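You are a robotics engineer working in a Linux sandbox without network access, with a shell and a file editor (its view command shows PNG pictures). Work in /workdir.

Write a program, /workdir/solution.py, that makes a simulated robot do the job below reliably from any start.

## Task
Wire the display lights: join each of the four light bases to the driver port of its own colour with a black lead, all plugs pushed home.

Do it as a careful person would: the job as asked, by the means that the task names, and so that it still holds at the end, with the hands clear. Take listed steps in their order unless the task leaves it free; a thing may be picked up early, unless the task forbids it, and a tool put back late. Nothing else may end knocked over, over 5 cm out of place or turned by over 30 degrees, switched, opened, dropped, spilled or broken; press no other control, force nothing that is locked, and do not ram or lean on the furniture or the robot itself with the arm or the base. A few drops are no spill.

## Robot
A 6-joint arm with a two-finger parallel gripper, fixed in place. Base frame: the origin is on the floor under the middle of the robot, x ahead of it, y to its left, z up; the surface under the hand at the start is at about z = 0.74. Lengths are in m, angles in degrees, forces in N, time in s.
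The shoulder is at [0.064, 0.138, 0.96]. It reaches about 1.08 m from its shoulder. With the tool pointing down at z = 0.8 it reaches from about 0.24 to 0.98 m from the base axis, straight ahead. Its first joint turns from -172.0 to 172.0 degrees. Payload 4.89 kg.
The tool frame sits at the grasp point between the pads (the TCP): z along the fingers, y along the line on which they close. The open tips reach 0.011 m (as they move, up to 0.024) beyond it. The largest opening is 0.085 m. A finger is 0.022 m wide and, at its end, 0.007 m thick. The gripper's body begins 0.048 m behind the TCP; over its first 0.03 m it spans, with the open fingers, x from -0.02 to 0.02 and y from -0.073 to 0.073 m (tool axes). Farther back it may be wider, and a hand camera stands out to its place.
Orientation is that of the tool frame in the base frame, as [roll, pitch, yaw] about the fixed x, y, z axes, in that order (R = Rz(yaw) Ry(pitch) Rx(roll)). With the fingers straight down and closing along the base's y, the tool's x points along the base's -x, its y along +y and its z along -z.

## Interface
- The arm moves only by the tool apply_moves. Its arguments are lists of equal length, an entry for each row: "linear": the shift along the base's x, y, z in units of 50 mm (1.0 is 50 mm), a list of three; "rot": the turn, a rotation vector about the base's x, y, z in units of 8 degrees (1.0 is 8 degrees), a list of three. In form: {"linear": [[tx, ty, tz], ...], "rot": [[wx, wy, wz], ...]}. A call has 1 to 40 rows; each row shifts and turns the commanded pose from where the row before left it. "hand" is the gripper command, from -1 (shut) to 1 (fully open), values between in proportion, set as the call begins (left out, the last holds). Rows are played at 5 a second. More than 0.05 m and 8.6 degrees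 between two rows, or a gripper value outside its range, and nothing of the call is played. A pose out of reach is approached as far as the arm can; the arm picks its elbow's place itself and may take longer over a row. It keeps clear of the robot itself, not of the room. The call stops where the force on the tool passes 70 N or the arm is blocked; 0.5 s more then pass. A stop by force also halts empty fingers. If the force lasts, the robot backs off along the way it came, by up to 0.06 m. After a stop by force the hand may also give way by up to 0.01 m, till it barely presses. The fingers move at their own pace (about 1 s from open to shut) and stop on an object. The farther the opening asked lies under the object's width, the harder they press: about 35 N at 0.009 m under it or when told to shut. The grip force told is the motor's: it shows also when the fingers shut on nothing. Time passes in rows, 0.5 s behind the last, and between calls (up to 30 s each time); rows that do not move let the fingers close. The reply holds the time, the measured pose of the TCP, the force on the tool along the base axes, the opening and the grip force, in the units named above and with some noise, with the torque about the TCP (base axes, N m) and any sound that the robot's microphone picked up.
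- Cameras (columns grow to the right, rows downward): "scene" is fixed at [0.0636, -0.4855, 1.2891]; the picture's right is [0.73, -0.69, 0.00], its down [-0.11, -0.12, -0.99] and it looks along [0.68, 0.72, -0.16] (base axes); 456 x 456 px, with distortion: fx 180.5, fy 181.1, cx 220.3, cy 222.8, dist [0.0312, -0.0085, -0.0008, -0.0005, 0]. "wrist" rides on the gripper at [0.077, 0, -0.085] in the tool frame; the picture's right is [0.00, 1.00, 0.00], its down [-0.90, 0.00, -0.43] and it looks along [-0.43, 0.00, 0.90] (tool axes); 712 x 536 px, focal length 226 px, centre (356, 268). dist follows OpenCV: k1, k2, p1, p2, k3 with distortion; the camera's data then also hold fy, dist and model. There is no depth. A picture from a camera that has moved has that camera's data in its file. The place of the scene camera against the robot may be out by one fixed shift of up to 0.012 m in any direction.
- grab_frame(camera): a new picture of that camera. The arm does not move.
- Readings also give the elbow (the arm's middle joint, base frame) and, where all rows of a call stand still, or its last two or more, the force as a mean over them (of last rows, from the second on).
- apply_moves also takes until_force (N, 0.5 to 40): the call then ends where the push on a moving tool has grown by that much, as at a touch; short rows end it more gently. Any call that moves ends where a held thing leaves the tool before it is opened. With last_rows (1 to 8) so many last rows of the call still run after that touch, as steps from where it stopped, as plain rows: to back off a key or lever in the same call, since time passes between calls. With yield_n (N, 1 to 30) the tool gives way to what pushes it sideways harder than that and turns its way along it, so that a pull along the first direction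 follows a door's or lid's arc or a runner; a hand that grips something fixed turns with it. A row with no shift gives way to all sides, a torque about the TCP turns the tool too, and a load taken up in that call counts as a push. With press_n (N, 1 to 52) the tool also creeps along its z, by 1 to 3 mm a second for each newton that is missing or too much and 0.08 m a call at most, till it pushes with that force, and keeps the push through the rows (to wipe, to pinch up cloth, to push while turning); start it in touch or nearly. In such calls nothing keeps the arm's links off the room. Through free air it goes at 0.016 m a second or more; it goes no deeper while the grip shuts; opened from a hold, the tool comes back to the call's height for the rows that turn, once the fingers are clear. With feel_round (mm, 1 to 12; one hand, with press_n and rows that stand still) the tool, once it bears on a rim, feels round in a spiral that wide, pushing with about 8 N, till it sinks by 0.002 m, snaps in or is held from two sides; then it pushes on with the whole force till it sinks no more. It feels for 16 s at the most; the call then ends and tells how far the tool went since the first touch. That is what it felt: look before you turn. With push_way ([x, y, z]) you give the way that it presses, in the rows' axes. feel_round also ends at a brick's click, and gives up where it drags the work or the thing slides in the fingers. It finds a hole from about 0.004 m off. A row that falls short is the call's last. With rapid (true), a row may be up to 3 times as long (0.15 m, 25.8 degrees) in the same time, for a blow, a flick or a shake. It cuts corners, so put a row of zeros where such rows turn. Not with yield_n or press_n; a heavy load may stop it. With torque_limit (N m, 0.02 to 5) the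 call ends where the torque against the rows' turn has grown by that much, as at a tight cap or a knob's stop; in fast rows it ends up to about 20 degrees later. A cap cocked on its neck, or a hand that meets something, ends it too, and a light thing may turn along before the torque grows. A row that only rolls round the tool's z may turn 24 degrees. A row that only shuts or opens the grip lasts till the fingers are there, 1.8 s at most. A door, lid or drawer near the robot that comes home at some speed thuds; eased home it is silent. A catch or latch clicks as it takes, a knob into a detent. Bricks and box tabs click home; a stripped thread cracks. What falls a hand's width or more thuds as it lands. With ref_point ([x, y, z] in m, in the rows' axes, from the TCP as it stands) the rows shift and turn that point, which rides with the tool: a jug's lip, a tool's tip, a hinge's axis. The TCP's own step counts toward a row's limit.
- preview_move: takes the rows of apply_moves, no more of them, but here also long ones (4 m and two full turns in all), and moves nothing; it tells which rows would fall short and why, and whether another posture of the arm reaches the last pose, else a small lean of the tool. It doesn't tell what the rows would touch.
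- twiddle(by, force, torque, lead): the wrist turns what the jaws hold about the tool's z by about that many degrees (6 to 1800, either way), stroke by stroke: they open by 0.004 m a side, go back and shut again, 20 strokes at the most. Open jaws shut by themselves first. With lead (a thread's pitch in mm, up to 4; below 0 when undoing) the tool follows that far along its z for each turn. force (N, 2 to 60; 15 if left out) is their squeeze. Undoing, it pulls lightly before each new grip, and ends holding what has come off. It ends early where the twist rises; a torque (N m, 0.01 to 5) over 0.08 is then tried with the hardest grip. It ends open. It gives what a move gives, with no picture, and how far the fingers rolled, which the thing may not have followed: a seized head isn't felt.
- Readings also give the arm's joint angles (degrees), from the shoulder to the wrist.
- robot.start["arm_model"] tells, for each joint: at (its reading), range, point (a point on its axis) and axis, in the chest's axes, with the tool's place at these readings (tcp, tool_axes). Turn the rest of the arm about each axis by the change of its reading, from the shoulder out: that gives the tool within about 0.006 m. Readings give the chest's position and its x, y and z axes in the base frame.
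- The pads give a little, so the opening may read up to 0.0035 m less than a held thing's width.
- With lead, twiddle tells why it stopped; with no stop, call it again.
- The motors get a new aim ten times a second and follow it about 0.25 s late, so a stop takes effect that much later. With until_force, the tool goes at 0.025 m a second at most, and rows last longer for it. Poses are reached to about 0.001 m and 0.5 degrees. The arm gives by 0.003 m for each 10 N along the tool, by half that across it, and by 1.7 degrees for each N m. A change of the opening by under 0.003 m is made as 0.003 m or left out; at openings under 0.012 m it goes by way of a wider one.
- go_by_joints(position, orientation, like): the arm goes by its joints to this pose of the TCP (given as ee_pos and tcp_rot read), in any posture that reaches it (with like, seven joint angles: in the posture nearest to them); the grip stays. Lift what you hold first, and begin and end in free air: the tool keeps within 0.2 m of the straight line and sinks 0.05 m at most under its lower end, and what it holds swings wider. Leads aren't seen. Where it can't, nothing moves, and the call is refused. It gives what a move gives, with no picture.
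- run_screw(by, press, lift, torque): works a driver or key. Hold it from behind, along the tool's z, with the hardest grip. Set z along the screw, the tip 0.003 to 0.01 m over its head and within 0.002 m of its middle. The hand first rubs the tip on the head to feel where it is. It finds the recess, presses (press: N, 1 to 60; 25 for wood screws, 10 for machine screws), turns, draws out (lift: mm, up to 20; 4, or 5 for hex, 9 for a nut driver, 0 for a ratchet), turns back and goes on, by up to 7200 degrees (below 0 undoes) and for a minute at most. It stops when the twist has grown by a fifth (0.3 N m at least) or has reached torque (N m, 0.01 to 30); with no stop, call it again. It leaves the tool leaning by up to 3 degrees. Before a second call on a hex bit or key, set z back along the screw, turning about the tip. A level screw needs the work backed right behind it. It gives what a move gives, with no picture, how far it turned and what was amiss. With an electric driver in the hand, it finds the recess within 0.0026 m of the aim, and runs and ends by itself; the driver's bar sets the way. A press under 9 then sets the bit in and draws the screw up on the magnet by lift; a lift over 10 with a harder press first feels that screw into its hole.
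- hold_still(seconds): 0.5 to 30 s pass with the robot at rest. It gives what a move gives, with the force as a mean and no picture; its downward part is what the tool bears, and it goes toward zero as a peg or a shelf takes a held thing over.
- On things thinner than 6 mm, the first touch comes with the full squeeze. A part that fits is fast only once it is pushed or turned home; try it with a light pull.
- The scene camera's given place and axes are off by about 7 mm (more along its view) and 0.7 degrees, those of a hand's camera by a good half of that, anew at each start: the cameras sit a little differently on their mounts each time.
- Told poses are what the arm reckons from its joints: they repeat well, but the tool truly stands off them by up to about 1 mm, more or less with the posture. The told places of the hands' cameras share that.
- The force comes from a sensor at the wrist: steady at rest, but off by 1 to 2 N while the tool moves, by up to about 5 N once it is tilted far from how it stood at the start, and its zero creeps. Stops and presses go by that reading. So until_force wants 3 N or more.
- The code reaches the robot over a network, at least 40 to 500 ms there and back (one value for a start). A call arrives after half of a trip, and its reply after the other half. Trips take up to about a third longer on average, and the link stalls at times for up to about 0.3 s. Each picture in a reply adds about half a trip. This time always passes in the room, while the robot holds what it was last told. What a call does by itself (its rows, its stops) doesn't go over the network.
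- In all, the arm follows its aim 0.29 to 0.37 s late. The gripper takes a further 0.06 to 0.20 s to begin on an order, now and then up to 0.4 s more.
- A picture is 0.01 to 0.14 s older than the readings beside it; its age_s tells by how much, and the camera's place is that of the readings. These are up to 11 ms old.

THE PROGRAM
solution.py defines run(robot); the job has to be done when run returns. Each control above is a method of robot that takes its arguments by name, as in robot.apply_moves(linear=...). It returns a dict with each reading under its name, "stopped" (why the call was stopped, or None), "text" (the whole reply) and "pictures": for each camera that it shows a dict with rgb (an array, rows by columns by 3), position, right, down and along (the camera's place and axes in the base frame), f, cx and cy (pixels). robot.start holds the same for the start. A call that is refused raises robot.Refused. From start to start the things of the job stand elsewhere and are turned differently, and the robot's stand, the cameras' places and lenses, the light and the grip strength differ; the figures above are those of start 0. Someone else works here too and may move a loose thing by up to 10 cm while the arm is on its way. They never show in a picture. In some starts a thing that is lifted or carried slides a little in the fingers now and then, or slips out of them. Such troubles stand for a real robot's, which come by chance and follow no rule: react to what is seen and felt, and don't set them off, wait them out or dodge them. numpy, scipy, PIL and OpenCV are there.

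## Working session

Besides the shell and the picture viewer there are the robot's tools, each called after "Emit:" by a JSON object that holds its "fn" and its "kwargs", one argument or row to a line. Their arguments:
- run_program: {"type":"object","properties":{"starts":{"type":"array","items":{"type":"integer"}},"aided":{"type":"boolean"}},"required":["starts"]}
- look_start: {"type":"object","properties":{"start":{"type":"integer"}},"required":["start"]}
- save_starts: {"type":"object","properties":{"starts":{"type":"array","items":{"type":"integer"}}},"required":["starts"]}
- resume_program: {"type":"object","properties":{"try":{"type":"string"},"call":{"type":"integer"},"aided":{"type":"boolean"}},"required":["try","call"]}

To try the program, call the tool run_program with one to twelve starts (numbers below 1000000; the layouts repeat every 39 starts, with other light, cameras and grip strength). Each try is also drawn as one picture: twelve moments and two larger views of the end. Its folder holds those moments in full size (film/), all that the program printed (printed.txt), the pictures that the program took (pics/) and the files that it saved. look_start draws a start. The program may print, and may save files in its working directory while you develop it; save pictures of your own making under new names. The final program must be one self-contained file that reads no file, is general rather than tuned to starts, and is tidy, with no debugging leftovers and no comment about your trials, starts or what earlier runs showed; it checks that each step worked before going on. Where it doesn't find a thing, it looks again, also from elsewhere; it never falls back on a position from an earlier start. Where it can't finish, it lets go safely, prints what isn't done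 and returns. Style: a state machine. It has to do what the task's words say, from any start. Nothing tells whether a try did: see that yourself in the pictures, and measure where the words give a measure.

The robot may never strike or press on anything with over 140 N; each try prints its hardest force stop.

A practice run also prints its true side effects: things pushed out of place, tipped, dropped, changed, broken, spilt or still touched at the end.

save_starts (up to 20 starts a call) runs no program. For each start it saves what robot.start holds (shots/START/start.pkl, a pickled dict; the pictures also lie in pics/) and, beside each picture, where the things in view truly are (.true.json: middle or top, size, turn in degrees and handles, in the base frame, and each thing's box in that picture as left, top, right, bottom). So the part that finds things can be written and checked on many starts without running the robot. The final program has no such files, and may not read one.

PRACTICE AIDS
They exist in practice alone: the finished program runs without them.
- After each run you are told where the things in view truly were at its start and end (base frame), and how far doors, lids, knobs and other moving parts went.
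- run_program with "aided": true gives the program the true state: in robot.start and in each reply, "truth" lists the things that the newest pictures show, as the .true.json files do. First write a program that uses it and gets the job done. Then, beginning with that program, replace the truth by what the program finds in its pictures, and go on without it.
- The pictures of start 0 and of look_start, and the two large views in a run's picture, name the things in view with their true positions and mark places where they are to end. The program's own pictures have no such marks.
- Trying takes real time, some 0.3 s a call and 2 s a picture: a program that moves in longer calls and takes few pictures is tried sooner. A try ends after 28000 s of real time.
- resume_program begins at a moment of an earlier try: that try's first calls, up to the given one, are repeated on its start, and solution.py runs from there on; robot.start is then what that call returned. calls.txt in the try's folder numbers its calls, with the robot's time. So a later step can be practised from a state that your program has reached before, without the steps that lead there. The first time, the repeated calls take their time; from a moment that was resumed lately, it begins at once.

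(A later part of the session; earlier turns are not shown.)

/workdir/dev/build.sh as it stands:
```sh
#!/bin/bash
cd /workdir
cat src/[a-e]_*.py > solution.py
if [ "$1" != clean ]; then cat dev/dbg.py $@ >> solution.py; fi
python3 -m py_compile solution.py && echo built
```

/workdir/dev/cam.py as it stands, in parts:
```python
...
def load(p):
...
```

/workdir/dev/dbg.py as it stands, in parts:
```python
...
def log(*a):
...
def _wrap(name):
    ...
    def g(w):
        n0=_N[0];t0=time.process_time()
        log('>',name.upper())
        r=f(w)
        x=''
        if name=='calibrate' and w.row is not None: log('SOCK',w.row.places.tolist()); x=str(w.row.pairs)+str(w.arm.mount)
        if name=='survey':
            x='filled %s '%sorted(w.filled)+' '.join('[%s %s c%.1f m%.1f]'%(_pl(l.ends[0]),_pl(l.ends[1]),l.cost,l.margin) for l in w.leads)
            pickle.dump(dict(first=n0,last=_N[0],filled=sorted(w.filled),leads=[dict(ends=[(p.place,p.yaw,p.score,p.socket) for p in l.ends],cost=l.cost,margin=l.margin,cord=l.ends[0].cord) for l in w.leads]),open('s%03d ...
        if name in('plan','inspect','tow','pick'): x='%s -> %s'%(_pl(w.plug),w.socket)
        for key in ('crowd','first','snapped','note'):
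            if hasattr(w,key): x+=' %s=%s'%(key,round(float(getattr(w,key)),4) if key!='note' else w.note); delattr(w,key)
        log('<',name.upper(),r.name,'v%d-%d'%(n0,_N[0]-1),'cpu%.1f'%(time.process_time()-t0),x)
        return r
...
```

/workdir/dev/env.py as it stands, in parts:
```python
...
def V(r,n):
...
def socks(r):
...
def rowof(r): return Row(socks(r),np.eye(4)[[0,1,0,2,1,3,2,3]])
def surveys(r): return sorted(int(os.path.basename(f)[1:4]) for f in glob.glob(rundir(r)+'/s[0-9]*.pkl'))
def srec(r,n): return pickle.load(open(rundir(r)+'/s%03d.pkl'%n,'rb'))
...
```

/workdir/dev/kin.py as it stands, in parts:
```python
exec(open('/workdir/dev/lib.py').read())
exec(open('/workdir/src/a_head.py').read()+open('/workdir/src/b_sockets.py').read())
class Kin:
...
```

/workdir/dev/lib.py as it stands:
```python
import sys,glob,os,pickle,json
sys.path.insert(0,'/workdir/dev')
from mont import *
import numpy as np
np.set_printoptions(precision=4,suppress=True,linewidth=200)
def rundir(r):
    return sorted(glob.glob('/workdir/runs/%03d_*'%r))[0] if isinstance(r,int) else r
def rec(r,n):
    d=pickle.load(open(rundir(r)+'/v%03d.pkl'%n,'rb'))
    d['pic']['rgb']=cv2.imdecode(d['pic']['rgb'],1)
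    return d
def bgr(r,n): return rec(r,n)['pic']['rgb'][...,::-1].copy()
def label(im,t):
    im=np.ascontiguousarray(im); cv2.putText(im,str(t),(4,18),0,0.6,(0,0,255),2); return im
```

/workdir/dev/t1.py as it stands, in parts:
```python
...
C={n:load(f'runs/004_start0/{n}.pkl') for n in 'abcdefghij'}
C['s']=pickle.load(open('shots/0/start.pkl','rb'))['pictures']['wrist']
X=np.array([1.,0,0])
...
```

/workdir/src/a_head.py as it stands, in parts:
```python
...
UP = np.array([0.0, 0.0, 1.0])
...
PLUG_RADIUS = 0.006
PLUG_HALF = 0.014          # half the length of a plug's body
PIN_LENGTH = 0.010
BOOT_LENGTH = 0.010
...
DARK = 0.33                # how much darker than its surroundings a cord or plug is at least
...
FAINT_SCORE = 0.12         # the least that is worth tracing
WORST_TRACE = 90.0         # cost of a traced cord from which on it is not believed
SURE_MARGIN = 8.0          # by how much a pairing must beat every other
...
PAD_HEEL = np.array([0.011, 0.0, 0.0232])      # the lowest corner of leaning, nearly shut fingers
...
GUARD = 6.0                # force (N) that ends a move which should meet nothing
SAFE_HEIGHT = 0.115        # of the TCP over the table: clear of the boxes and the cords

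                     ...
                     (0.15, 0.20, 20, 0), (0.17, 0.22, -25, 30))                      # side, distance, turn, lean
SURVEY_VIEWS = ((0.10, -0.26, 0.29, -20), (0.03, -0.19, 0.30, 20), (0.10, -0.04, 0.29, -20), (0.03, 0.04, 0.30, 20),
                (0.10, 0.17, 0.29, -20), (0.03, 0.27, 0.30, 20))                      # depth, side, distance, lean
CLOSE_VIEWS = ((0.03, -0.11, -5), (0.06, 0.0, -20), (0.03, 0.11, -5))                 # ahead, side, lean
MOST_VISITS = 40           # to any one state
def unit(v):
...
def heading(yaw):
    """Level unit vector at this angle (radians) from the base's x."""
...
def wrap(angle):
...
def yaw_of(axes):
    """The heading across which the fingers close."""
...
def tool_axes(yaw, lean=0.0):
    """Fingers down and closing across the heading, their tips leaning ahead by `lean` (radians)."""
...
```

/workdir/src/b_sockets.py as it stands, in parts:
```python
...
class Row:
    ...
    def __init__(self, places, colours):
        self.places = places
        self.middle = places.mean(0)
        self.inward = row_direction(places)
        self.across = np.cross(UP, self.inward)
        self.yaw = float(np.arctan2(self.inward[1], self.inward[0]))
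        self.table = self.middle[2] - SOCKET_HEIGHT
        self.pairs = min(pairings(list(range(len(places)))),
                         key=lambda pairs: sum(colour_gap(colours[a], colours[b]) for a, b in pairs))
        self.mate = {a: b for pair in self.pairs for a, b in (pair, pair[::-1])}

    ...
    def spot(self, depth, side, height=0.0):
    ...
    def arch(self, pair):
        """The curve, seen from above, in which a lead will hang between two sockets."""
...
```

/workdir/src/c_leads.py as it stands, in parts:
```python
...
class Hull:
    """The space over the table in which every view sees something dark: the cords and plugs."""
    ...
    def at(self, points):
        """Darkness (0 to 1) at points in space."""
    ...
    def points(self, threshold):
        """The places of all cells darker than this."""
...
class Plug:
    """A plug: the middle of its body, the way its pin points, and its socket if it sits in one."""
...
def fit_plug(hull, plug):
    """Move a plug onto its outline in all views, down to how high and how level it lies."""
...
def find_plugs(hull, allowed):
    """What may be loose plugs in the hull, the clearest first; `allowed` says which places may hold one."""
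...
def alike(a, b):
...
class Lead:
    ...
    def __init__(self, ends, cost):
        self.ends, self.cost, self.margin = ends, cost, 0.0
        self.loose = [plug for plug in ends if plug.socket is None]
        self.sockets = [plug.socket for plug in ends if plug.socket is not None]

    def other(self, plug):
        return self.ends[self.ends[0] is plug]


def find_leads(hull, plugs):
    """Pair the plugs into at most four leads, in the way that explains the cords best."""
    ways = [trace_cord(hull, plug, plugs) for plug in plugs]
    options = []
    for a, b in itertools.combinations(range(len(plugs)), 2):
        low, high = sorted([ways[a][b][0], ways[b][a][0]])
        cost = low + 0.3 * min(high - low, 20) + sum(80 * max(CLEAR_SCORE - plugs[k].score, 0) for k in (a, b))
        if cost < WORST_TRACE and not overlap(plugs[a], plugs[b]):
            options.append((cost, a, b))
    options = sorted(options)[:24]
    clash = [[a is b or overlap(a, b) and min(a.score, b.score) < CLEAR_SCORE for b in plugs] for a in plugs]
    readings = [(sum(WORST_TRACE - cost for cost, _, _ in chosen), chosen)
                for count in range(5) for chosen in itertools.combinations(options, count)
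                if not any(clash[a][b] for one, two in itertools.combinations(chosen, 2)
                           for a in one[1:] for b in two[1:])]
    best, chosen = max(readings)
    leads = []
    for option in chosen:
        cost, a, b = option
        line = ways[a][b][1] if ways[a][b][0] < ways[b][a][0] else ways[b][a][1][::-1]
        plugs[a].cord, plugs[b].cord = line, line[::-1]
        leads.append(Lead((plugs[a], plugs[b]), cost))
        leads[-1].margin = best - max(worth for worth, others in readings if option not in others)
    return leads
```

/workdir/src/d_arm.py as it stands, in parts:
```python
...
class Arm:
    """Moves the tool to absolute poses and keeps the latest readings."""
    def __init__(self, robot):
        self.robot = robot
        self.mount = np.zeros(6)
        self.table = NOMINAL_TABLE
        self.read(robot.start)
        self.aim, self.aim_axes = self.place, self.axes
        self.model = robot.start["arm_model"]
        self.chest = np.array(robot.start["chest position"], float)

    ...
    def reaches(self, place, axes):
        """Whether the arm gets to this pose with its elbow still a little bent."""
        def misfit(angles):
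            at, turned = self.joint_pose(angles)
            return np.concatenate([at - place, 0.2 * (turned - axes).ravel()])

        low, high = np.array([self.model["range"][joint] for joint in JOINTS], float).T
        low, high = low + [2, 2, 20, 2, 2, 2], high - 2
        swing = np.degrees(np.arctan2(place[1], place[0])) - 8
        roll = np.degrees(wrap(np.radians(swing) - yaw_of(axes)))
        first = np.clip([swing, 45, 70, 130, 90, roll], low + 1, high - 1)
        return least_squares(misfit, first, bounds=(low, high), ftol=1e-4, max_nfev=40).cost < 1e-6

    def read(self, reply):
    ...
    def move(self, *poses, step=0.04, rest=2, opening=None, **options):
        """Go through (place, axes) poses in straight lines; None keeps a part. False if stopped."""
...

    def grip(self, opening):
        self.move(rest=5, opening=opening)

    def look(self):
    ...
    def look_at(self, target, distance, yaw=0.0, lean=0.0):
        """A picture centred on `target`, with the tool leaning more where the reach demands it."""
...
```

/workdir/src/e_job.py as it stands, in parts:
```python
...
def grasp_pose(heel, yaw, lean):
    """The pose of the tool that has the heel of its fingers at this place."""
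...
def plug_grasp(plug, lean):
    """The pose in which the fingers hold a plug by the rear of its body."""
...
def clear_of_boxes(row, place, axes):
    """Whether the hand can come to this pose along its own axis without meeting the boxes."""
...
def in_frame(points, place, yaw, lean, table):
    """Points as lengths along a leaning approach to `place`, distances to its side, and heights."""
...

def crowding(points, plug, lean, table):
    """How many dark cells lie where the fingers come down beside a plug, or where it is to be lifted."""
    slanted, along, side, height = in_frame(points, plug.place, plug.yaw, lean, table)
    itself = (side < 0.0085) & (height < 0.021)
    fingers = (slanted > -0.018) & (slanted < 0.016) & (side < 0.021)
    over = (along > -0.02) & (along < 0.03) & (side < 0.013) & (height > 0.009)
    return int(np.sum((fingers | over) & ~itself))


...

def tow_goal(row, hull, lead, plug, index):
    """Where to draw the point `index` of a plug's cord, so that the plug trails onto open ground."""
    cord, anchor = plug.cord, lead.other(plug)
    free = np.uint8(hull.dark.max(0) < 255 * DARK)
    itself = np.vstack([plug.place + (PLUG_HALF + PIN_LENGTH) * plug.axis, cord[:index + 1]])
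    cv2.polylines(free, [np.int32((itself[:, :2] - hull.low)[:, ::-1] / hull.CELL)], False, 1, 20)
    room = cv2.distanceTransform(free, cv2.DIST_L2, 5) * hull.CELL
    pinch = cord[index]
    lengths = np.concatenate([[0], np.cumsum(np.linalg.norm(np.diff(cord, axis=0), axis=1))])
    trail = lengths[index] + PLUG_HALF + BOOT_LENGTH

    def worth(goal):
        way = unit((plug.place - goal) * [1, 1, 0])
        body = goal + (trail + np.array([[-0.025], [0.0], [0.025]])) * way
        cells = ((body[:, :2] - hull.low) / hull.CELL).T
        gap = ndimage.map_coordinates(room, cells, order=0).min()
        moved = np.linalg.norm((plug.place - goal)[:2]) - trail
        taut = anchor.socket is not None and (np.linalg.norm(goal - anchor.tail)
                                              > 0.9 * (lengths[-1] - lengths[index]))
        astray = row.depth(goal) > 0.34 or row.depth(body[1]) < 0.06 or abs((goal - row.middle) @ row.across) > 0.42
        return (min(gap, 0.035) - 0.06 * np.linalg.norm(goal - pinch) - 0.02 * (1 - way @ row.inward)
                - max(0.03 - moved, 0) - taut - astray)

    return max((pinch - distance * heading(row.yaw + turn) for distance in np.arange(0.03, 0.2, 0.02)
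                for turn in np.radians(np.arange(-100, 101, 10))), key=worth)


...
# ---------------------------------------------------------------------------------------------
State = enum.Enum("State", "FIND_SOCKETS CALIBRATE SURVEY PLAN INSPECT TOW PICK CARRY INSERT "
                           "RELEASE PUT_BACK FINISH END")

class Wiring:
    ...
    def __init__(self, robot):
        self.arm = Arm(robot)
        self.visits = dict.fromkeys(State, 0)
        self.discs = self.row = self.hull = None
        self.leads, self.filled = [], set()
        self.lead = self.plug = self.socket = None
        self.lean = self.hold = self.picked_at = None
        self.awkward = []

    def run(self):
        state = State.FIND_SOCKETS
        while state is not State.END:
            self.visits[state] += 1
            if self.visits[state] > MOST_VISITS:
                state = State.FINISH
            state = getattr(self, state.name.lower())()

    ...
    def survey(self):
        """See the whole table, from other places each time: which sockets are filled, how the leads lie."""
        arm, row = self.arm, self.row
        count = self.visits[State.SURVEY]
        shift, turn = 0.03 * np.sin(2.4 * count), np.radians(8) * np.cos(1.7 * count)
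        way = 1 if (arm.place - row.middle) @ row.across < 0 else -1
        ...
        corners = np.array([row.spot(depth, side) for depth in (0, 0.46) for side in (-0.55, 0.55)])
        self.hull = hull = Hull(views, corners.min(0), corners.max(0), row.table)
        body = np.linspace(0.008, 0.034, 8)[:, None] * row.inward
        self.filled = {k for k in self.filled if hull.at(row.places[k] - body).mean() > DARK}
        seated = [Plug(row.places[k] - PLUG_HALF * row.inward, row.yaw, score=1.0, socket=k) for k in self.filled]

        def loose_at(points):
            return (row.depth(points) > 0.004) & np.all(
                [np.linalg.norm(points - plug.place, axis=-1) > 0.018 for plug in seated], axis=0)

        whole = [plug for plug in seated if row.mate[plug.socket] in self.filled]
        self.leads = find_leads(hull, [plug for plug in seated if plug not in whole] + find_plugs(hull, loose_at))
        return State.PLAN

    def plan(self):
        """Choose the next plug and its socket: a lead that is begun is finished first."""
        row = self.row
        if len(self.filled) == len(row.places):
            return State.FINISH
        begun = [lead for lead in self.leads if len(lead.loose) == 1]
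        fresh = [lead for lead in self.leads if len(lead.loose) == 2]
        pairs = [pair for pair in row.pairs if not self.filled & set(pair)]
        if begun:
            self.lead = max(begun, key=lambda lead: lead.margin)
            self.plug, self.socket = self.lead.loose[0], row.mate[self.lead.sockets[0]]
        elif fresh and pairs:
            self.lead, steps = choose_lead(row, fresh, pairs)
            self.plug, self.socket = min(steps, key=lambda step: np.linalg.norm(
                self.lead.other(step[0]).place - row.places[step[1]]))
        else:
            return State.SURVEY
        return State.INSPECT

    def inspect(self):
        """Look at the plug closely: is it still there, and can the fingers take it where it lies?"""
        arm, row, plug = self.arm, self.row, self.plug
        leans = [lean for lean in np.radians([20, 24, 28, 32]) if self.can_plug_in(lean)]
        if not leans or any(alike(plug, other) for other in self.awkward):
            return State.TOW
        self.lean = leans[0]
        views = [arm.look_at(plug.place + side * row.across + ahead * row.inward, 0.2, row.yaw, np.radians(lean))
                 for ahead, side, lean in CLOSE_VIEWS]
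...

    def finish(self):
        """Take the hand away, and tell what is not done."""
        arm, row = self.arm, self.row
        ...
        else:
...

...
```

Emit:
{"fn": "resume_program", "kwargs": {
  "try": "009_start7",
  "call": 41,
  "aided": true
}}

```text
start 7: the program ran to its end; ended at 91 s after 19 calls; force stops 0; side effects: ld lead a b is still touched; picture: runs/011_start7/film.png
truly, at the start (base frame, m): black lead middle [0.568, 0.337, 0.742]; lead plug middle [0.67, 0.41, 0.746], turned -84.0 degrees; lead plug middle [0.682, 0.286, 0.746], turned -84.0 degrees; black lead middle [0.646, 0.196, 0.742]; lead plug middle [0.769, 0.223, 0.746], turned -107.0 degrees; lead plug middle [0.733, 0.105, 0.746], turned -107.0 degrees; black lead middle [0.641, 0.093, 0.743]; lead plug middle [0.731, 0.165, 0.746], turned -81.0 degrees; lead plug middle [0.751, 0.043, 0.746], turned -81.0 degrees; black lead middle [0.533, -0.069, 0.742]; lead plug middle [0.615, 0.027, 0.746], turned -70.0 degrees; lead plug middle [0.657, -0.09, 0.746], turned -70.0 degrees
truly, at the end (base frame, m): black lead middle [0.647, 0.296, 0.751]; lead plug middle [0.673, 0.412, 0.746], turned -64.0 degrees; lead plug middle [0.804, 0.263, 0.779], turned -90.0 degrees; black lead middle [0.646, 0.196, 0.742]; lead plug middle [0.769, 0.223, 0.746], turned -107.0 degrees; lead plug middle [0.733, 0.105, 0.746], turned -107.0 degrees; black lead middle [0.641, 0.093, 0.743]; lead plug middle [0.731, 0.165, 0.746], turned -81.0 degrees; lead plug middle [0.751, 0.043, 0.746], turned -81.0 degrees; black lead middle [0.533, -0.069, 0.742]
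[0.7838 0.2627 0.8005] ([0.792, 0.263, 0.778], -90.0, 90)
1 [ 2.9 -0.6 -0.3] [-0.   0.2 -0.1] 20.0 False 
2 [ 3.7  0.  -0.1] [ 0.1 -0.1  0.1] 20.0 False 
3 [ 5.  -0.4 -0.3] [-1.2 -0.4  0.1] 20.0 False ([0.797, 0.263, 0.778], -90.0, 90)
4 [ 5.6  0.  -0.1] [-2.8  0.3  0.2] 19.9 False 
5 [5.8 0.1 0.1] [-7.4 -1.4  1. ] 19.6 False 
6 [ 7.7 -0.1 -0.1] [-5.8 -1.   0.4] 19.7 False ([0.799, 0.263, 0.779], -90.0, 92)
7 [ 8.2 -0.2  0. ] [-8.  -0.1  0.5] 19.6 False 
8 [8.8 0.  0.2] [-10.   -1.2   1.3] 19.5 False 
9 [9.1 0.  0.2] [-11.2  -1.4   1.2] 19.5 False ([0.8, 0.263, 0.779], -90.0, 92)
10 [ 9.7 -0.1  0. ] [-13.6  -1.    1.1] 19.3 False 
11 [10.4  0.  -0.3] [-15.   -1.6  -0.3] 19.1 False 
12 [10.9 -0.2 -0.4] [-18.   -1.3   0.4] 18.9 False ([0.802, 0.263, 0.779], -90.0, 94)
13 [11.7  0.  -0.4] [-17.   -1.    0.1] 19.0 False 
14 [13.4  0.2 -0.3] [-17.4  -2.1   0.1] 18.9 True
```

```bash
cd /workdir; python3 - <<'E'
exec(open('/workdir/dev/env.py').read())
import re
for r in sorted(glob.glob('runs/007_*')):
    S=socks(r); L=open(r+'/log.txt').read().split('PICK')[1:]
    print(r,'sock z',np.round(1000*(S[:,2]-0.78),1))
    rows=[]
    for blk in L:
        si=int(blk.split('\n')[0].split()[-1]); ns=[int(x) for x in re.findall(r'look (\d+) run',blk)]
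        touch=float(re.search(r'touch (\S+)',blk)[1]); hold=np.array([float(x) for x in re.search(r'HOLD \[(.*?)\]',blk)[1].split()])
        out=[]
        for n in (ns[0],ns[2],ns[3]):
            d=rec(r,n); c=d['place']+d['axes']@hold
            T=[t for t in d['truth'] if t['name']=='lead plug']
            if not T: out+=[np.nan]*4; continue
            t=min(T,key=lambda t:np.linalg.norm(np.array(t['centre'])-c)); e=1000*(np.array(t['centre'])-c)
            out+=[e[1],e[2],1000*(t['centre'][2]-0.78),t['tilt']-90] if np.linalg.norm(e)<9 else [np.nan]*4
        rows.append([touch+1000*(S[:,2].mean()-0.78),out[1],out[4],out[5],out[6],out[7],out[10]])
    rows=np.array(rows)
    for k,n in enumerate(['felt-.74','dz at grip','dy hover','dz hover','z hover','tilt','z seated']): print('  %-10s'%n,np.round(rows[:,k],1),round(np.nanmean(rows[:,k]),2))
E
```

```text
runs/007_start11 sock z [0.3 0.6 0.5 0.7 0.7 0.8 0.9 1. ]
  felt-.74   [1.  1.1 1.2 1.1 1.1 1.  0.9 1.2] 1.07
  dz at grip [-1.1 -1.1 -1.3 -1.2 -1.1 -1.  -0.9 -1.2] -1.12
  dy hover   [-0.   0.1  0.5  0.2  0.3  0.7 -0.5  0.5] 0.22
  dz hover   [-1.4 -1.7 -1.8 -1.4 -1.4 -1.  -1.5 -1. ] -1.41
  z hover    [-1. -1. -2. -1. -1.  0. -1.  0.] -0.88
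  tilt       [0. 0. 0. 0. 0. 0. 0. 0.] 0.0
  z seated   [ 0. -1. -1.  0. -1.  0. -1. -1.] -0.63
runs/007_start27 sock z [-0.   0.1 -0.3 -0.1 -0.1 -0.2 -0.3 -0.3]
  felt-.74   [0.8 0.9 0.7 1.  0.8 0.6 0.7 0.7] 0.82
  dz at grip [-0.8 -0.8 -0.8 -0.9 -0.8 -0.6 -0.7 -0.8] -0.78
  dy hover   [-0.6 -0.2 -0.9 -1.  -0.2 -0.4 -0.9 -1. ] -0.64
  dz hover   [-0.8 -1.2 -1.2 -1.2 -1.1 -0.5 -0.8 -1.3] -1.01
  z hover    [-1. -2. -1. -2. -2. -1. -1. -2.] -1.5
  tilt       [ 0.  0.  0.  0.  0. -1.  0.  0.] -0.12
  z seated   [ 0.  0.  0. -1. -1.  0. -1. -1.] -0.5
runs/007_start3 sock z [-1.  -0.9 -1.  -1.  -1.  -0.9 -1.  -0.7]
  felt-.74   [ 0.4  0.1 -0.   0.3  3.3  0.3  3.5  0.1] 0.96
  dz at grip [-0.1 -0.1  0.1 -0.1 -0.1 -0.1 -0.  -0.1] -0.05
  dy hover   [ 0.6  0.8  0.8 -0.   1.3  1.1  nan  0.2] 0.66
  dz hover   [ 0.3 -0.5 -0.1 -0.3 -0.3 -0.3  nan  0.2] -0.14
  z hover    [-1. -2. -1. -2. -2. -1. nan -1.] -1.43
  tilt       [ 0.  2.  0.  0.  0.  0. nan  0.] 0.29
  z seated   [-1. -1.  0.  0. -1. -1. nan -1.] -0.71
runs/007_start7 sock z [ 1.1  0.8  0.5  0.5  0.4  0.3  0.3 -0. ]
  felt-.74   [1.  0.8 1.1 1.  2.  1.1 1.  1. ] 1.12
  dz at grip [-0.9 -0.8 -1.2 -1.  -1.4 -1.1 -1.1 -1. ] -1.06
  dy hover   [0.7 0.7 0.4 0.7 1.4 nan 0.3 0.4] 0.66
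  dz hover   [-0.5  0.5 -1.6 -0.7 -2.   nan -1.3 -1. ] -0.96
  z hover    [ 0.  1. -1. -1. -2. nan -1. -1.] -0.71
  tilt       [ 0.  0.  0.  0.  0. nan  0.  0.] 0.0
  z seated   [ 0.  0.  0.  0. nan nan -1. -1.] -0.33
```

```bash
cd /workdir; cat > dev/x0.py <<'E'

def bare(robot):
    arm=Arm.__new__(Arm); arm.robot=robot; arm.mount=np.zeros(6); arm.table=0.74; arm.read(robot.start); arm.aim,arm.aim_axes=arm.place,arm.axes
    return arm
def tp(arm):
    v=arm.look()
    T=[t for t in v.truth if t['name']=='lead plug']
    t=min(T,key=lambda t:np.linalg.norm(np.array(t['centre'])-arm.place)); return t['centre'],t['yaw'],t['tilt']
def say(n,arm,p0,f0): print(n,np.round(1000*(arm.place-p0),1),np.round(arm.force-f0,1),arm.reply['tcp_rot'][1],arm.opening,arm.reply['grip_force'],'snap' in arm.reply['text'],bool(arm.reply['stopped']),tp(arm))
E
cat > dev/x1.py <<'E'
def run(robot):
    arm=bare(robot); p0=arm.place+[0,0,0.0012]; f0=arm.force; R=tool_axes(0,np.radians(20)); X=np.array([1.,0,0])
    arm.move((p0,R)); say('start',arm,p0,f0)
    arm.move((p0+0.02*X,R),step=0.001,until_force=10,rest=0); say('push10',arm,p0,f0)
    arm.move((arm.place,R)); say('rest',arm,p0,f0)
    arm.move((arm.place+[0,0.003,0],R),step=0.001,until_force=4); say('side',arm,p0,f0)
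    arm.move((np.array([arm.place[0],p0[1],p0[2]]),R))
    arm.grip(0.018); say('open',arm,p0,f0)
    arm.move((p0-0.020*X,R),step=0.005); say('back',arm,p0,f0)
    arm.grip(0.0088); say('narrow',arm,p0,f0)
    arm.move((p0+0.0*X,R),step=0.001,until_force=35,rest=0); say('push',arm,p0,f0)
    arm.move((arm.place-0.002*X,R)); say('relieve',arm,p0,f0)
    arm.grip(0.018); say('open',arm,p0,f0)
    arm.move((p0+0.013*X,R),step=0.005); arm.grip(0); say('regrip',arm,p0,f0)
    arm.move((p0-0.01*X,R),step=0.001,until_force=5,rest=0); say('pull5',arm,p0,f0)
    arm.move((p0-0.01*X,R),step=0.001,until_force=10,rest=0); say('pull10',arm,p0,f0)
    arm.move((p0-0.01*X,R),step=0.001,until_force=20,rest=0); say('pull20',arm,p0,f0)
    arm.move((p0-0.01*X,R),step=0.001,until_force=35,rest=0); say('pull35',arm,p0,f0)
E
dev/build.sh dev/x0.py dev/x1.py
```

```text
built
```

Emit:
{"fn": "resume_program", "kwargs": {
  "try": "009_start7",
  "call": 41,
  "aided": true
}}

```text
start 7: the program ran to its end; ended at 114 s after 32 calls; force stops 0; side effects: ld lead a b is still touched; picture: runs/012_start7/film.png
truly, at the start (base frame, m): black lead middle [0.568, 0.337, 0.742]; lead plug middle [0.67, 0.41, 0.746], turned -84.0 degrees; lead plug middle [0.682, 0.286, 0.746], turned -84.0 degrees; black lead middle [0.646, 0.196, 0.742]; lead plug middle [0.769, 0.223, 0.746], turned -107.0 degrees; lead plug middle [0.733, 0.105, 0.746], turned -107.0 degrees; black lead middle [0.641, 0.093, 0.743]; lead plug middle [0.731, 0.165, 0.746], turned -81.0 degrees; lead plug middle [0.751, 0.043, 0.746], turned -81.0 degrees; black lead middle [0.533, -0.069, 0.742]; lead plug middle [0.615, 0.027, 0.746], turned -70.0 degrees; lead plug middle [0.657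, -0.09, 0.746], turned -70.0 degrees
truly, at the end (base frame, m): black lead middle [0.63, 0.295, 0.749]; lead plug middle [0.673, 0.412, 0.746], turned -61.0 degrees; lead plug middle [0.776, 0.263, 0.777], turned -91.0 degrees; black lead middle [0.646, 0.196, 0.742]; lead plug middle [0.769, 0.223, 0.746], turned -107.0 degrees; lead plug middle [0.733, 0.105, 0.746], turned -107.0 degrees; black lead middle [0.641, 0.093, 0.743]; lead plug middle [0.731, 0.165, 0.746], turned -81.0 degrees; lead plug middle [0.751, 0.043, 0.746], turned -81.0 degrees; black lead middle [0.533, -0.069, 0.742]
start [-0.1 -0.1  0.3] [ 0.2  0.1 -0.2] 20.0 0.0115 25.4 False False ([0.792, 0.263, 0.78], -90.0, 90)
push10 [8.7 0.2 0. ] [ 0.2 -0.1 -0.2] 19.6 0.0115 25.8 False True ([0.8, 0.263, 0.78], -91.0, 90)
rest [ 8.4  0.  -0.3] [-0.7 -0.7 -0.8] 20.3 0.0115 25.7 False False ([0.8, 0.263, 0.78], -90.0, 91)
side [ 8.4  0.3 -0.3] [-0.6 -4.6 -0.5] 20.3 0.0115 25.7 False True ([0.8, 0.263, 0.78], -91.0, 91)
open [ 8.5  0.  -0.2] [ 0.1 -0.1  0.2] 20.0 0.0185 0.0 False False ([0.8, 0.263, 0.78], -90.0, 90)
back [-19.6   0.    0.1] [ 0.4 -0.   0.3] 20.0 0.0185 0.0 False False ([0.8, 0.263, 0.78], -90.0, 90)
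narrow [-19.6   0.    0.2] [ 0.5 -0.1  0.3] 20.0 0.0088 0.1 False False ([0.8, 0.263, 0.78], -90.0, 90)
push [0.9 0.6 0. ] [-2.4 -0.5  0.9] 19.9 0.0092 0.9 False False ([0.801, 0.263, 0.777], -91.0, 98)
relieve [0.5 1.1 0.2] [ 0.4 -1.3  0.4] 20.1 0.0088 0.4 False False ([0.801, 0.264, 0.777], -92.0, 98)
open [0.5 1.  0. ] [-0.1 -0.5  0.2] 20.1 0.0181 0.1 False False ([0.801, 0.264, 0.777], -92.0, 98)
regrip [14.1  0.6  0.3] [-0.2 -0.2  0. ] 20.1 0.0111 25.6 False False ([0.801, 0.263, 0.777], -91.0, 98)
pull5 [14.1  0.5  0.6] [ 0.4 -0.7  0.8] 20.1 0.0111 25.4 False True ([0.801, 0.263, 0.777], -91.0, 97)
pull10 [-11.    0.3   0. ] [ 0.8  0.1 -0.1] 20.1 0.0111 26.1 False False ([0.776, 0.263, 0.777], -91.0, 96)
pull20 [-11.    0.3   0. ] [ 0.7 -0.1 -0. ] 20.1 0.0111 25.6 False False ([0.776, 0.263, 0.777], -91.0, 96)
pull35 [-11.    0.3   0. ] [ 0.7 -0.1 -0. ] 20.1 0.0111 25.6 False False ([0.776, 0.263, 0.777], -91.0, 96)
```

```bash
cd /workdir; python3 - <<'E'
exec(open('/workdir/dev/env.py').read())
for r,ns in (('runs/009_start27',(37,207,287,293)),('runs/009_start7',(17,107,207,300))):
  A=surveys(r)
  for n in ns:
    n=min(A,key=lambda a:abs(a-n)); s=srec(r,n); row=rowof(r)
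    vs=[V(r,k) for k in range(s['first'],s['last'])]
    H=Hull(vs,row.spot(0.06,-0.35),row.spot(0,0.35),row.table)
    o=[]
    for k in range(8):
        occ=H.at(row.places[k]-np.linspace(0.012,0.034,8)[:,None]*row.inward).mean()
        if k in s['filled'] or occ>0.2:
            p=fit_plug(H,Plug(row.places[k]-0.016*row.inward,row.yaw))
            o.append('%d: occ%.2f gap%.1f dz%.1f p%d s%.2f'%(k,occ,1000*((row.places[k]-p.place)@row.inward-0.014),1000*(p.place[2]-row.places[k][2]),np.degrees(p.pitch),p.score))
    print(n,' | '.join(o))
E
```

```text
37 1: occ0.69 gap-0.1 dz-0.6 p2 s0.55 | 5: occ0.71 gap0.1 dz-0.6 p0 s0.56 | 7: occ0.71 gap0.8 dz-0.7 p1 s0.60
207 0: occ0.69 gap-4.7 dz-0.5 p1 s0.40 | 2: occ0.68 gap-5.2 dz-0.4 p-3 s0.39 | 5: occ0.73 gap0.1 dz-0.7 p1 s0.55 | 7: occ0.70 gap0.1 dz-1.3 p2 s0.61
287 0: occ0.69 gap-4.2 dz-0.0 p2 s0.44 | 2: occ0.64 gap-0.5 dz0.6 p-1 s0.30 | 3: occ0.49 gap3.8 dz-4.1 p10 s0.14 | 5: occ0.71 gap0.1 dz-0.5 p0 s0.55 | 7: occ0.70 gap0.5 dz-1.2 p4 s0.56
297 0: occ0.68 gap-0.7 dz-1.1 p0 s0.31 | 2: occ0.68 gap-0.1 dz1.0 p-2 s0.29 | 3: occ0.56 gap4.2 dz-3.9 p11 s0.18 | 5: occ0.64 gap0.3 dz-0.3 p0 s0.52 | 7: occ0.65 gap0.6 dz-0.9 p2 s0.58
17 5: occ0.68 gap0.1 dz-1.1 p0 s0.59
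107 5: occ0.63 gap0.0 dz-0.2 p0 s0.56 | 7: occ0.68 gap0.3 dz-0.8 p1 s0.61
203 4: occ0.64 gap-0.3 dz-0.7 p0 s0.56 | 5: occ0.65 gap0.2 dz-0.5 p0 s0.56 | 7: occ0.66 gap0.3 dz-0.8 p1 s0.62
297 4: occ0.64 gap0.0 dz-0.3 p0 s0.56 | 5: occ0.65 gap0.1 dz-0.5 p0 s0.55 | 7: occ0.67 gap0.6 dz-0.4 p1 s0.61
```

```bash
cd /workdir; python3 - <<'E'
import pickle,re
print(pickle.load(open('shots/0/start.pkl','rb'))['arm_model']['range'])
p='src/a_head.py'; s=open(p).read()
a=s.index("SURVEY_VIEWS"); b=s.index("CLOSE_VIEWS")
s=s[:a]+'''SURVEY_VIEWS = ((0.02, -0.27, 0.28, -20), (0.16, -0.20, 0.33, -15), (0.06, -0.14, 0.36, 28), (0.02, 0.00, 0.28, -20),
                (0.06, 0.14, 0.36, 28), (0.16, 0.20, 0.33, -15), (0.02, 0.27, 0.28, -20))  # depth, side, distance, lean
'''+s[b:]
s=s.replace("SAFE_HEIGHT = 0.115 ","LEANS = np.radians([20, 24, 28, 32])           # of the fingers on a plug: more lean reaches farther\nSAFE_HEIGHT = 0.115 ")
open(p,'w').write(s)

p='src/b_sockets.py'; s=open(p).read()
s=s.replace('''        self.places = places
        self.middle = places.mean(0)
''','''        self.middle = places.mean(0)
        self.places = np.column_stack([places[:, :2], np.full(len(places), self.middle[2])])
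''')
open(p,'w').write(s)

p='src/c_leads.py'; s=open(p).read()
s=s.replace('''        self.sockets = [plug.socket for plug in ends if plug.socket is not None]
''','''        self.sockets = [plug.socket for plug in ends if plug.socket is not None]

    def line_from(self, plug):
        """The whole lead as points about 4 mm apart, from this plug's pin to the other's."""
        lengths = np.arange(PLUG_HALF + PIN_LENGTH, -PLUG_HALF - BOOT_LENGTH, -0.004)[:, None]
        other = self.other(plug)
        return np.vstack([plug.place + lengths * plug.axis, plug.cord, other.place + lengths[::-1] * other.axis])
''')
s=s.replace('''def find_leads(hull, plugs):
    """Pair the plugs into at most four leads, in the way that explains the cords best."""''','''def find_leads(hull, plugs, mate):
    """Pair the plugs into at most four leads, in the way that explains the cords best.

    Plugs in two sockets of one colour were put there as one lead, which counts in their favour."""''')
s=s.replace('''        if cost < WORST_TRACE and not''','''        if plugs[a].socket is not None and mate[plugs[a].socket] == plugs[b].socket:
            cost -= 30
        if cost < WORST_TRACE and not''')
open(p,'w').write(s)

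p='src/d_arm.py'; s=open(p).read()
s=s.replace("roll = np.degrees(wrap(np.radians(swing) - yaw_of(axes)))","roll = swing - np.degrees(yaw_of(axes))")
s=s.replace('''    def grip(self, opening):''','''    def trim(self, tolerance):
        """Take out what the tool still stands off its aim."""
        place, axes = self.aim, self.aim_axes
        for _ in range(3):
            turn = Rotation.from_matrix(axes @ self.axes.T).magnitude()
            if np.linalg.norm(place - self.place) < tolerance and turn < 15 * tolerance:
                break
            self.aim, self.aim_axes = self.place, self.axes
            self.move((place, axes))

    def heard_snap(self):
        return "snap" in self.reply["text"]

    def grip(self, opening):''')
open(p,'w').write(s)

p='src/e_job.py'; s=open(p).read()
a=s.index("def crowding"); b=s.index("# -----",s.index("def tow_goal"))
s=s[:a]+'''def crowding(points, plug, table):
    """How many points lie where the fingers come down beside a plug, or where it is to be lifted."""
    slanted, along, side, height = in_frame(points, plug.place, plug.yaw, LEANS[1], table)
    fingers = (along < 0.016) & (slanted > -0.019) & (side < 0.021) & (slanted < 0.03)
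    over = (along > -0.02) & (along < 0.03) & (side < 0.013) & (height > 0.009)
    return int(np.sum(fingers | over))


def beside_plug(points, plug, table):
    """The points that are neither this plug nor its shadow."""
    _, _, side, height = in_frame(points, plug.place, plug.yaw, 0.0, table)
    return points[(side > np.where(height < 0.005, 0.012, 0.009)) | (height > 0.021)]


def obstacles(leads, lead, plug, skip=30):
    """Points on all leads, without the first stretch from this plug."""
    return np.vstack([lead.line_from(plug)[skip:]]
                     + [other.line_from(other.ends[0]) for other in leads if other is not lead])


def choose_lead(row, leads, pairs):
    """The lead and the two sockets to do next, so that as few cords as possible lie on plugs when their turn comes."""
    arches = {pair: row.arch(pair) for pair in pairs}
    ends = {lead: sorted(lead.ends, key=lambda plug: plug.place @ row.across) for lead in leads}
    travel = {(lead, pair): sum(np.sum((plug.place - row.places[k]) ** 2) for plug, k in zip(ends[lead], pair))
              for lead in leads for pair in pairs}
    hangs_on = {(pair, lead): sum(np.exp(-(np.linalg.norm(arches[pair] - plug.place[:2], axis=1).min() / 0.035) ** 4)
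                                  for plug in lead.ends) for lead in leads for pair in pairs}
    lies_on = {(upper, lead): sum(crowding(upper.line_from(upper.ends[0]), plug, row.table) > 0 for plug in lead.ends)
               for upper, lead in itertools.permutations(leads, 2)}

    def trouble(steps):
        return (sum(6 * travel[step] for step in steps) + 0.3 * (steps[0][0].margin < SURE_MARGIN)
                + sum(hangs_on[pair, later] + lies_on[later, sooner]
                      for (sooner, pair), (later, _) in itertools.combinations(steps, 2)))

    count = min(len(leads), len(pairs))
    lead, pair = min((list(zip(order, colours)) for order in itertools.permutations(leads, count)
                      for colours in itertools.permutations(pairs, count)), key=trouble)[0]
    return lead, list(zip(ends[lead], pair))


def pinch_spots(row, leads, lead, plug):
    """Places to pinch a plug's cord, as (index along it, yaw): clear, low and near the plug first."""
    cord, spots = plug.cord, []
    for index in range(4, min(len(cord) - 8, 62)):
        along = cord[index + 3] - cord[index - 3]
        yaw = row.yaw + wrap(2 * (np.arctan2(along[1], along[0]) - row.yaw)) / 2
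        others = obstacles(leads, lead, plug, skip=index + 24)
        _, ahead, side, _ = in_frame(others, cord[index], yaw, 0.0, row.table)
        room = np.maximum(np.abs(ahead) - 0.017, side - 0.02).min()
        spots.append((-min(room, 0.004) + 3 * max(cord[index, 2] - row.table - 0.006, 0) + 0.0001 * index, index, yaw))
    return [spot[1:] for spot in sorted(spots)]


def tow_shifts(row, leads, lead, plug, index):
    """Ways to move the pinched point `index` of a cord, each with where the plug will lie: the best first.

    Close behind the plug the cord is stiff enough to carry it sideways; farther off it only pulls."""
    cord, anchor = plug.cord, lead.other(plug)
    lengths = np.cumsum(np.linalg.norm(np.diff(cord, axis=0, prepend=cord[:1]), axis=1))
    stiff = np.clip(1 - (lengths[index] - 0.04) / 0.06, 0, 1)
    away = unit((cord[index] - plug.place) * [1, 1, 0])
    others = obstacles(leads, lead, plug, skip=index + 40)[:, :2]
    options = []
    for distance, turn in itertools.product(np.arange(0.04, 0.17, 0.015), np.radians(np.arange(0, 360, 15))):
        shift = distance * heading(turn)
        goal = cord[index] + shift
        moved = Plug(plug.place + stiff * shift + (1 - stiff) * max(shift @ away, 0) * away, plug.yaw)
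        room = min(np.linalg.norm(others - point[:2], axis=1).min() for point in (moved.place, moved.tail))
        taut = anchor.socket is not None and np.linalg.norm(goal - anchor.tail) > 0.9 * (lengths[-1] - lengths[index])
        if (not taut and 0.05 < row.depth(goal) < 0.34 and row.depth(moved.place) > 0.05
                and abs((goal - row.middle) @ row.across) < 0.42):
            worth = min(room, 0.045) - 0.1 * distance + 0.008 * heading(turn) @ away
            options.append((worth - 0.03 * alike(moved, plug), shift, moved))
    return [option[1:] for option in sorted(options, key=lambda option: -option[0])]


'''+s[b:]
s=s.replace('''State = enum.Enum("State", "FIND_SOCKETS CALIBRATE SURVEY PLAN INSPECT TOW PICK CARRY INSERT "
                           "RELEASE PUT_BACK FINISH END")''','''State = enum.Enum("State", "FIND_SOCKETS CALIBRATE SURVEY PLAN INSPECT TOW PICK CARRY INSERT FEEL RELEASE "
                           "REGRIP UNPLUG LAY_DOWN FINISH END")''')
a=s.index("        self.discs = self.row = self.hull = None"); b=s.index("    def run(self):")
s=s[:a]+'''        self.discs = self.row = None
        self.leads = []
        self.tried = set()         # sockets at which a plug has been pushed
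        self.home = []             # sockets whose plug went home, in that order
        self.stuck = []            # sockets with a plug that is not home
        self.partner = None        # of the plug last put in: its lead's other plug, and how sure that was
        self.awkward = []          # plugs that could not be taken where they lay
        self.tows = 0              # since the last pick
        self.lead = self.plug = self.socket = None
        self.lean = self.hold = self.resting = None

'''+s[b:]
a=s.index("        self.hull = hull = Hull(views, corners"); b=s.index("    def finish(self):")
s=s[:a]+'''        hull = Hull(views, corners.min(0), corners.max(0), row.table)
        gaps = {k: gap for k in self.tried if (gap := socket_gap(hull, row, k)) is not None}
        self.home = [k for k in self.home if k in gaps and gaps[k] < 0.0025]
        self.stuck = [k for k in gaps if k not in self.home]
        seated = [Plug(row.places[k] - PLUG_HALF * row.inward, row.yaw, score=1.0, socket=k) for k in gaps]

        def loose_at(points):
            return (row.depth(points) > 0.004) & np.all(
                [np.linalg.norm(points - plug.place, axis=-1) > 0.018 for plug in seated], axis=0)

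        self.leads = find_leads(hull, seated + (find_plugs(hull, loose_at) if len(seated) < 8 else []), row.mate)
        return State.PLAN

    def plan(self):
        """Choose the next plug and its socket: faults are mended first, then a lead that is begun is finished."""
        row = self.row
        wrong = [k for lead in self.leads for k in lead.sockets
                 if row.mate[k] in self.home and row.mate[k] not in lead.sockets and k in self.home]
        if self.stuck or wrong:
            self.socket = self.stuck[0] if self.stuck else max(wrong, key=self.home.index)
            return State.REGRIP
        if len(self.home) == len(row.places):
            return State.FINISH
        begun = [lead for lead in self.leads if len(lead.loose) == 1]
        fresh = [lead for lead in self.leads if len(lead.loose) == 2]
        pairs = [pair for pair in row.pairs if not set(pair) & set(self.home)]
        if begun:
            self.lead = max(begun, key=lambda lead: lead.margin)
            self.plug, self.socket = self.lead.loose[0], row.mate[self.lead.sockets[0]]
            if self.sureness() < SURE_MARGIN and self.tows < 2:
                return State.TOW
        elif fresh and pairs:
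            self.lead, steps = choose_lead(row, fresh, pairs)
            self.plug, self.socket = min(steps, key=lambda step: np.linalg.norm(
                self.lead.other(step[0]).place - row.places[step[1]]))
        else:
            return State.SURVEY
        return State.INSPECT

    def sureness(self):
        """How sure it is that the chosen plug belongs to the begun lead, by this look and the one before it was begun."""
        before, margin = self.partner
        agrees = np.linalg.norm(before.place - self.plug.place) < 0.02
        return self.lead.margin + (margin if agrees else -min(margin, SURE_MARGIN))

    def inspect(self):
        """Look at the plug closely: is it still there, and can the fingers take it where it lies?"""
        arm, row, plug = self.arm, self.row, self.plug
        self.lean = self.lean_for(plug)
        patient = self.tows < 3
        if self.lean is None or patient and (any(alike(plug, other) for other in self.awkward)
                                             or crowding(obstacles(self.leads, self.lead, plug), plug, row.table)):
            return State.TOW
        views = [arm.look_at(plug.place + side * row.across + ahead * row.inward, 0.2, row.yaw, np.radians(lean))
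                 for ahead, side, lean in CLOSE_VIEWS]
        place, axes = plug_grasp(plug, self.lean)
        arm.move((place - 0.1 * axes[:, 2], axes))
        views.append(arm.look())
        hull = Hull(views, plug.place - 0.08, plug.place + 0.08, row.table)
        seen, reversed_ = (fit_plug(hull, Plug(plug.place, plug.yaw + turn)) for turn in (0, np.pi))
        if seen.score < max(2 * FAINT_SCORE, reversed_.score) or not alike(seen, plug):
            self.awkward.append(plug)
            return State.SURVEY
        self.crowd = crowd = crowding(beside_plug(hull.points(DARK), seen, row.table), seen, row.table)
        if patient and (crowd > 100 or seen.place[2] - row.table > PLUG_RADIUS + 0.0025):
            return State.TOW
        self.plug = Plug(np.append(seen.place[:2], row.table + PLUG_RADIUS), seen.yaw)
        self.partner = self.lead.other(plug), self.lead.margin
        return State.PICK

    def lean_for(self, plug):
        """The least lean with which the hand gets to this plug and to the socket, or None."""
        row = self.row
        seated = Plug(row.places[self.socket] - 0.008 * row.inward, row.yaw)
        for lean in LEANS:
            place, axes = plug_grasp(plug, lean)
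            if (clear_of_boxes(row, place, axes) and self.arm.reaches(*plug_grasp(seated, lean))
                    and all(self.arm.reaches(place + offset, axes) for offset in (0, 0.065 * UP, -0.1 * axes[:, 2]))):
                return lean
        return None

    # -- Handling ------------------------------------------------------------------------------
    def come_down(self, place, axes, opening):
        """Bring the open fingers exactly over a grasp and most of the way down. False if they meet something."""
        arm = self.arm
        arm.move((place - 0.1 * axes[:, 2], axes), opening=opening, rest=4)
        if not arm.move((place - 0.018 * axes[:, 2], axes), step=0.01, until_force=GUARD):
            return False
        arm.trim(0.0008)
        return arm.move((place - 0.005 * axes[:, 2], axes), step=0.004, rest=0, until_force=GUARD)

    def take(self, place, axes, opening):
        """Come down to a grasp, feel for the table and shut just over it. False if something is in the way."""
        arm = self.arm
        if not self.come_down(place, axes, opening):
            return False
        arm.move((place + 0.004 * axes[:, 2], axes), step=0.0007, rest=0, until_force=4)
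        if (arm.place + arm.axes @ PAD_HEEL)[2] > self.row.table + 0.0028:
            return False
        arm.move((arm.place + 0.0012 * UP, axes))
        arm.grip(0.0)
        return True

    def holds_plug(self):
        return abs(self.arm.opening - 2 * PLUG_RADIUS + 0.0005) < 0.0015

    def withdraw(self, opening=0.022):
        """Let go and lift the hand out; where a cord holds it back, slip out to one side."""
        arm, row = self.arm, self.row
        arm.grip(opening)
        for back, aside, force in ((0, 0, GUARD), (0.03, 0, GUARD), (0.02, 0.03, GUARD), (0.02, -0.06, GUARD),
                                   (0.02, 0.03, 15), (0, 0, 25)):
            if back:
                arm.move((arm.place - back * row.inward + aside * row.across, None), until_force=force)
            rise = row.table + SAFE_HEIGHT + 0.01 - arm.place[2]
            if rise < 0.01 or arm.move((arm.place + rise * UP, None), step=0.01, until_force=force):
                return

    def tow(self):
        """Pinch the cord of a plug that cannot be taken where it lies, and draw the plug to open ground."""
        arm, row, plug = self.arm, self.row, self.plug
        spots = pinch_spots(row, self.leads, self.lead, plug)[2 * self.tows:]
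        self.tows += 1
        poses = ((index, grasp_pose(np.append(plug.cord[index, :2], row.table) - heel * heading(yaw), yaw, lean))
                 for index, yaw in spots for heel, lean in ((0.011, 0.0), (0.006, 0.17), (0.003, 0.35), (0.002, 0.5)))
        index, pose = next(((index, pose) for index, pose in poses
                            if clear_of_boxes(row, *pose) and arm.reaches(*pose)), (None, None))
        if pose is None:
            return State.SURVEY
        place, axes = pose
        shifts = [(shift, moved) for shift, moved in tow_shifts(row, self.leads, self.lead, plug, index)[:60]
                  if clear_of_boxes(row, place + shift, axes) and arm.reaches(place + shift, axes)]
        if not shifts:
            return State.SURVEY
        shift = next((shift for shift, moved in shifts if self.lean_for(moved) is not None), shifts[0][0])
        self.note = "index %d shift %s" % (index, shift)
        if self.take(place, axes, opening=0.014) and 0.0008 < arm.opening < 0.006:
            lifted = arm.aim + 0.005 * UP
            arm.move((lifted, None), (lifted + shift, None), step=0.01, until_force=GUARD)
        self.withdraw(0.014)
        return State.SURVEY

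    def pick(self):
        """Take the plug by its body, and note where it sits in the hand."""
        arm, plug = self.arm, self.plug
        self.tows = 0
        if not (self.take(*plug_grasp(plug, self.lean), opening=0.019) and self.holds_plug()):
            self.awkward.append(plug)
            self.withdraw()
            return State.SURVEY
        self.hold = arm.axes.T @ (plug.place - arm.place) * [1, 0, 1]
        self.resting = plug
        return State.CARRY

    def carry(self):
        """Lift the plug over the cords and bring it in line with its socket, the pin just short of the face."""
        arm, row = self.arm, self.row
        axes = tool_axes(row.yaw, self.lean)
        ready = row.places[self.socket] - (PLUG_HALF + PIN_LENGTH + 0.004) * row.inward - axes @ self.hold
        back = ready - 0.008 * row.inward
        lifted = arm.aim + 0.065 * UP
        turning = lifted - max(0.1 - row.depth(lifted), 0) * abs(np.sin(self.plug.yaw - row.yaw)) * row.inward
        arrived = arm.move((lifted, None), (turning, axes), (back + 0.03 * UP, axes), (back, axes), (ready, axes),
                           step=0.008, until_force=GUARD)
        if arrived:
            arm.trim(0.0004)
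        if not self.holds_plug():
            self.withdraw()
            return State.SURVEY
        if not arrived:
            self.awkward.append(self.plug)
            return State.LAY_DOWN
        return State.INSERT

    def gap(self):
        """How far the held plug still is from home, if it has not slid in the fingers."""
        arm = self.arm
        return (self.row.places[self.socket] - arm.place - arm.axes @ self.hold) @ self.row.inward - PLUG_HALF

    def insert(self):
        """Push the plug straight in until it snaps home; a pin that makes no headway is felt into the hole."""
        arm, row = self.arm, self.row
        self.tried.add(self.socket)
        axes = arm.aim_axes
        arm.move((arm.aim + (self.gap() + 0.004) * row.inward, axes), step=0.001, rest=0, until_force=16)
        self.first = self.gap()
        if not arm.heard_snap():
            if self.gap() > PIN_LENGTH - 0.0025:
                return State.FEEL
            arm.move((arm.place + (self.gap() + 0.009) * row.inward, axes), step=0.001, rest=0, until_force=35)
        return State.RELEASE if arm.heard_snap() else State.UNPLUG

    def feel(self):
        """Feel round the face for the hole, and push home."""
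        arm = self.arm
        arm.move(rest=3, press_n=28, feel_round=6, push_way=self.row.inward.tolist())
        arm.aim, arm.aim_axes = arm.place, arm.axes
        return State.RELEASE if arm.heard_snap() else State.UNPLUG

    def release(self):
        """Ease off, and leave the plug in its socket."""
        arm, row = self.arm, self.row
        arm.move((arm.place - 0.001 * row.inward, tool_axes(row.yaw, self.lean)))
        self.home.append(self.socket)
        self.withdraw()
        return State.SURVEY

    def regrip(self):
        """Take hold of a plug that sits loosely in a socket, or in a wrong one."""
        arm, row = self.arm, self.row
        plug = Plug(row.places[self.socket] - (PLUG_HALF + 0.003) * row.inward - 0.003 * UP, row.yaw)
        self.lean = next((lean for lean in LEANS if arm.reaches(*plug_grasp(plug, lean))), LEANS[-1])
        place, axes = plug_grasp(plug, self.lean)
        if self.come_down(place, axes, opening=0.019) and arm.move((place, axes), step=0.002, until_force=GUARD):
            arm.grip(0.0)
        if not self.holds_plug():
            self.withdraw()
            return State.SURVEY
        self.hold = arm.axes.T @ (plug.place - arm.place) * [1, 0, 1]
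        lines = np.vstack([lead.line_from(lead.ends[0]) for lead in self.leads] + [row.places])
        self.resting = Plug(max((row.spot(depth, (plug.place - row.middle) @ row.across + side, PLUG_RADIUS)
                                 for depth in (0.07, 0.1, 0.13) for side in (0, -0.03, 0.03)),
                                key=lambda spot: np.linalg.norm((lines - spot)[:, :2], axis=1).min()), row.yaw)
        return State.UNPLUG

    def unplug(self):
        """Draw the held plug back out; one that stays in against a firm pull is home."""
        arm, row = self.arm, self.row
        self.home = [k for k in self.home if k != self.socket]
        axes = tool_axes(row.yaw, self.lean)
        arm.move((arm.place - 0.001 * row.inward, axes))
        came_out = arm.move((arm.aim - 0.028 * row.inward, axes), step=0.002, until_force=40)
        if came_out and self.holds_plug():
            return State.LAY_DOWN
        self.home.append(self.socket)
        self.withdraw()
        return State.SURVEY

    def lay_down(self):
        """Lay the held plug on the table, where there was room for it."""
        arm = self.arm
        axes = tool_axes(self.resting.yaw, self.lean)
        place = self.resting.place - axes @ self.hold
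        over = place + 0.065 * UP
        arm.move((np.append(arm.place[:2], over[2]), None), (over, None), (over, axes), step=0.008, until_force=GUARD)
        arm.move((np.append(arm.place[:2], place[2] + 0.001), None), step=0.005, until_force=4)
        self.withdraw()
        return State.SURVEY

'''+s[b:]
s=s.replace("len(self.filled)","len(self.home)")
s=s.replace('''def crowding(''','''def socket_gap(hull, row, socket):
    """How far the plug in a socket is seen to be from home, or None if the socket is empty."""
    place = row.places[socket]
    body = place - np.linspace(0.012, 0.034, 8)[:, None] * row.inward
    if max(hull.at(body - droop * UP).mean() for droop in (0, 0.004)) < 0.4:
        return None
    plug = fit_plug(hull, Plug(place - (PLUG_HALF + 0.002) * row.inward, row.yaw))
    return max((place - plug.place) @ row.inward - PLUG_HALF, place[2] - plug.place[2] - 0.001)


def crowding(''')
open(p,'w').write(s)
p='dev/dbg.py'; s=open(p).read()
s=s.replace("sorted(w.filled)","list(w.home)").replace("x='filled %s '%list(w.home)","x='home %s stuck %s '%(w.home,w.stuck)")
s+="MOST_VISITS=17\n"
open(p,'w').write(s)
E
dev/build.sh; rm -rf runs/009_*/pics runs/007_*/pics runs/008_*
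```

```text
[[-170.0, 170.0], [-95.0, 112.0], [0.0, 0.0], [2.0, 164.0], [-66.0, 273.0], [-170.0, 170.0], [-175.0, 175.0]]
built
```

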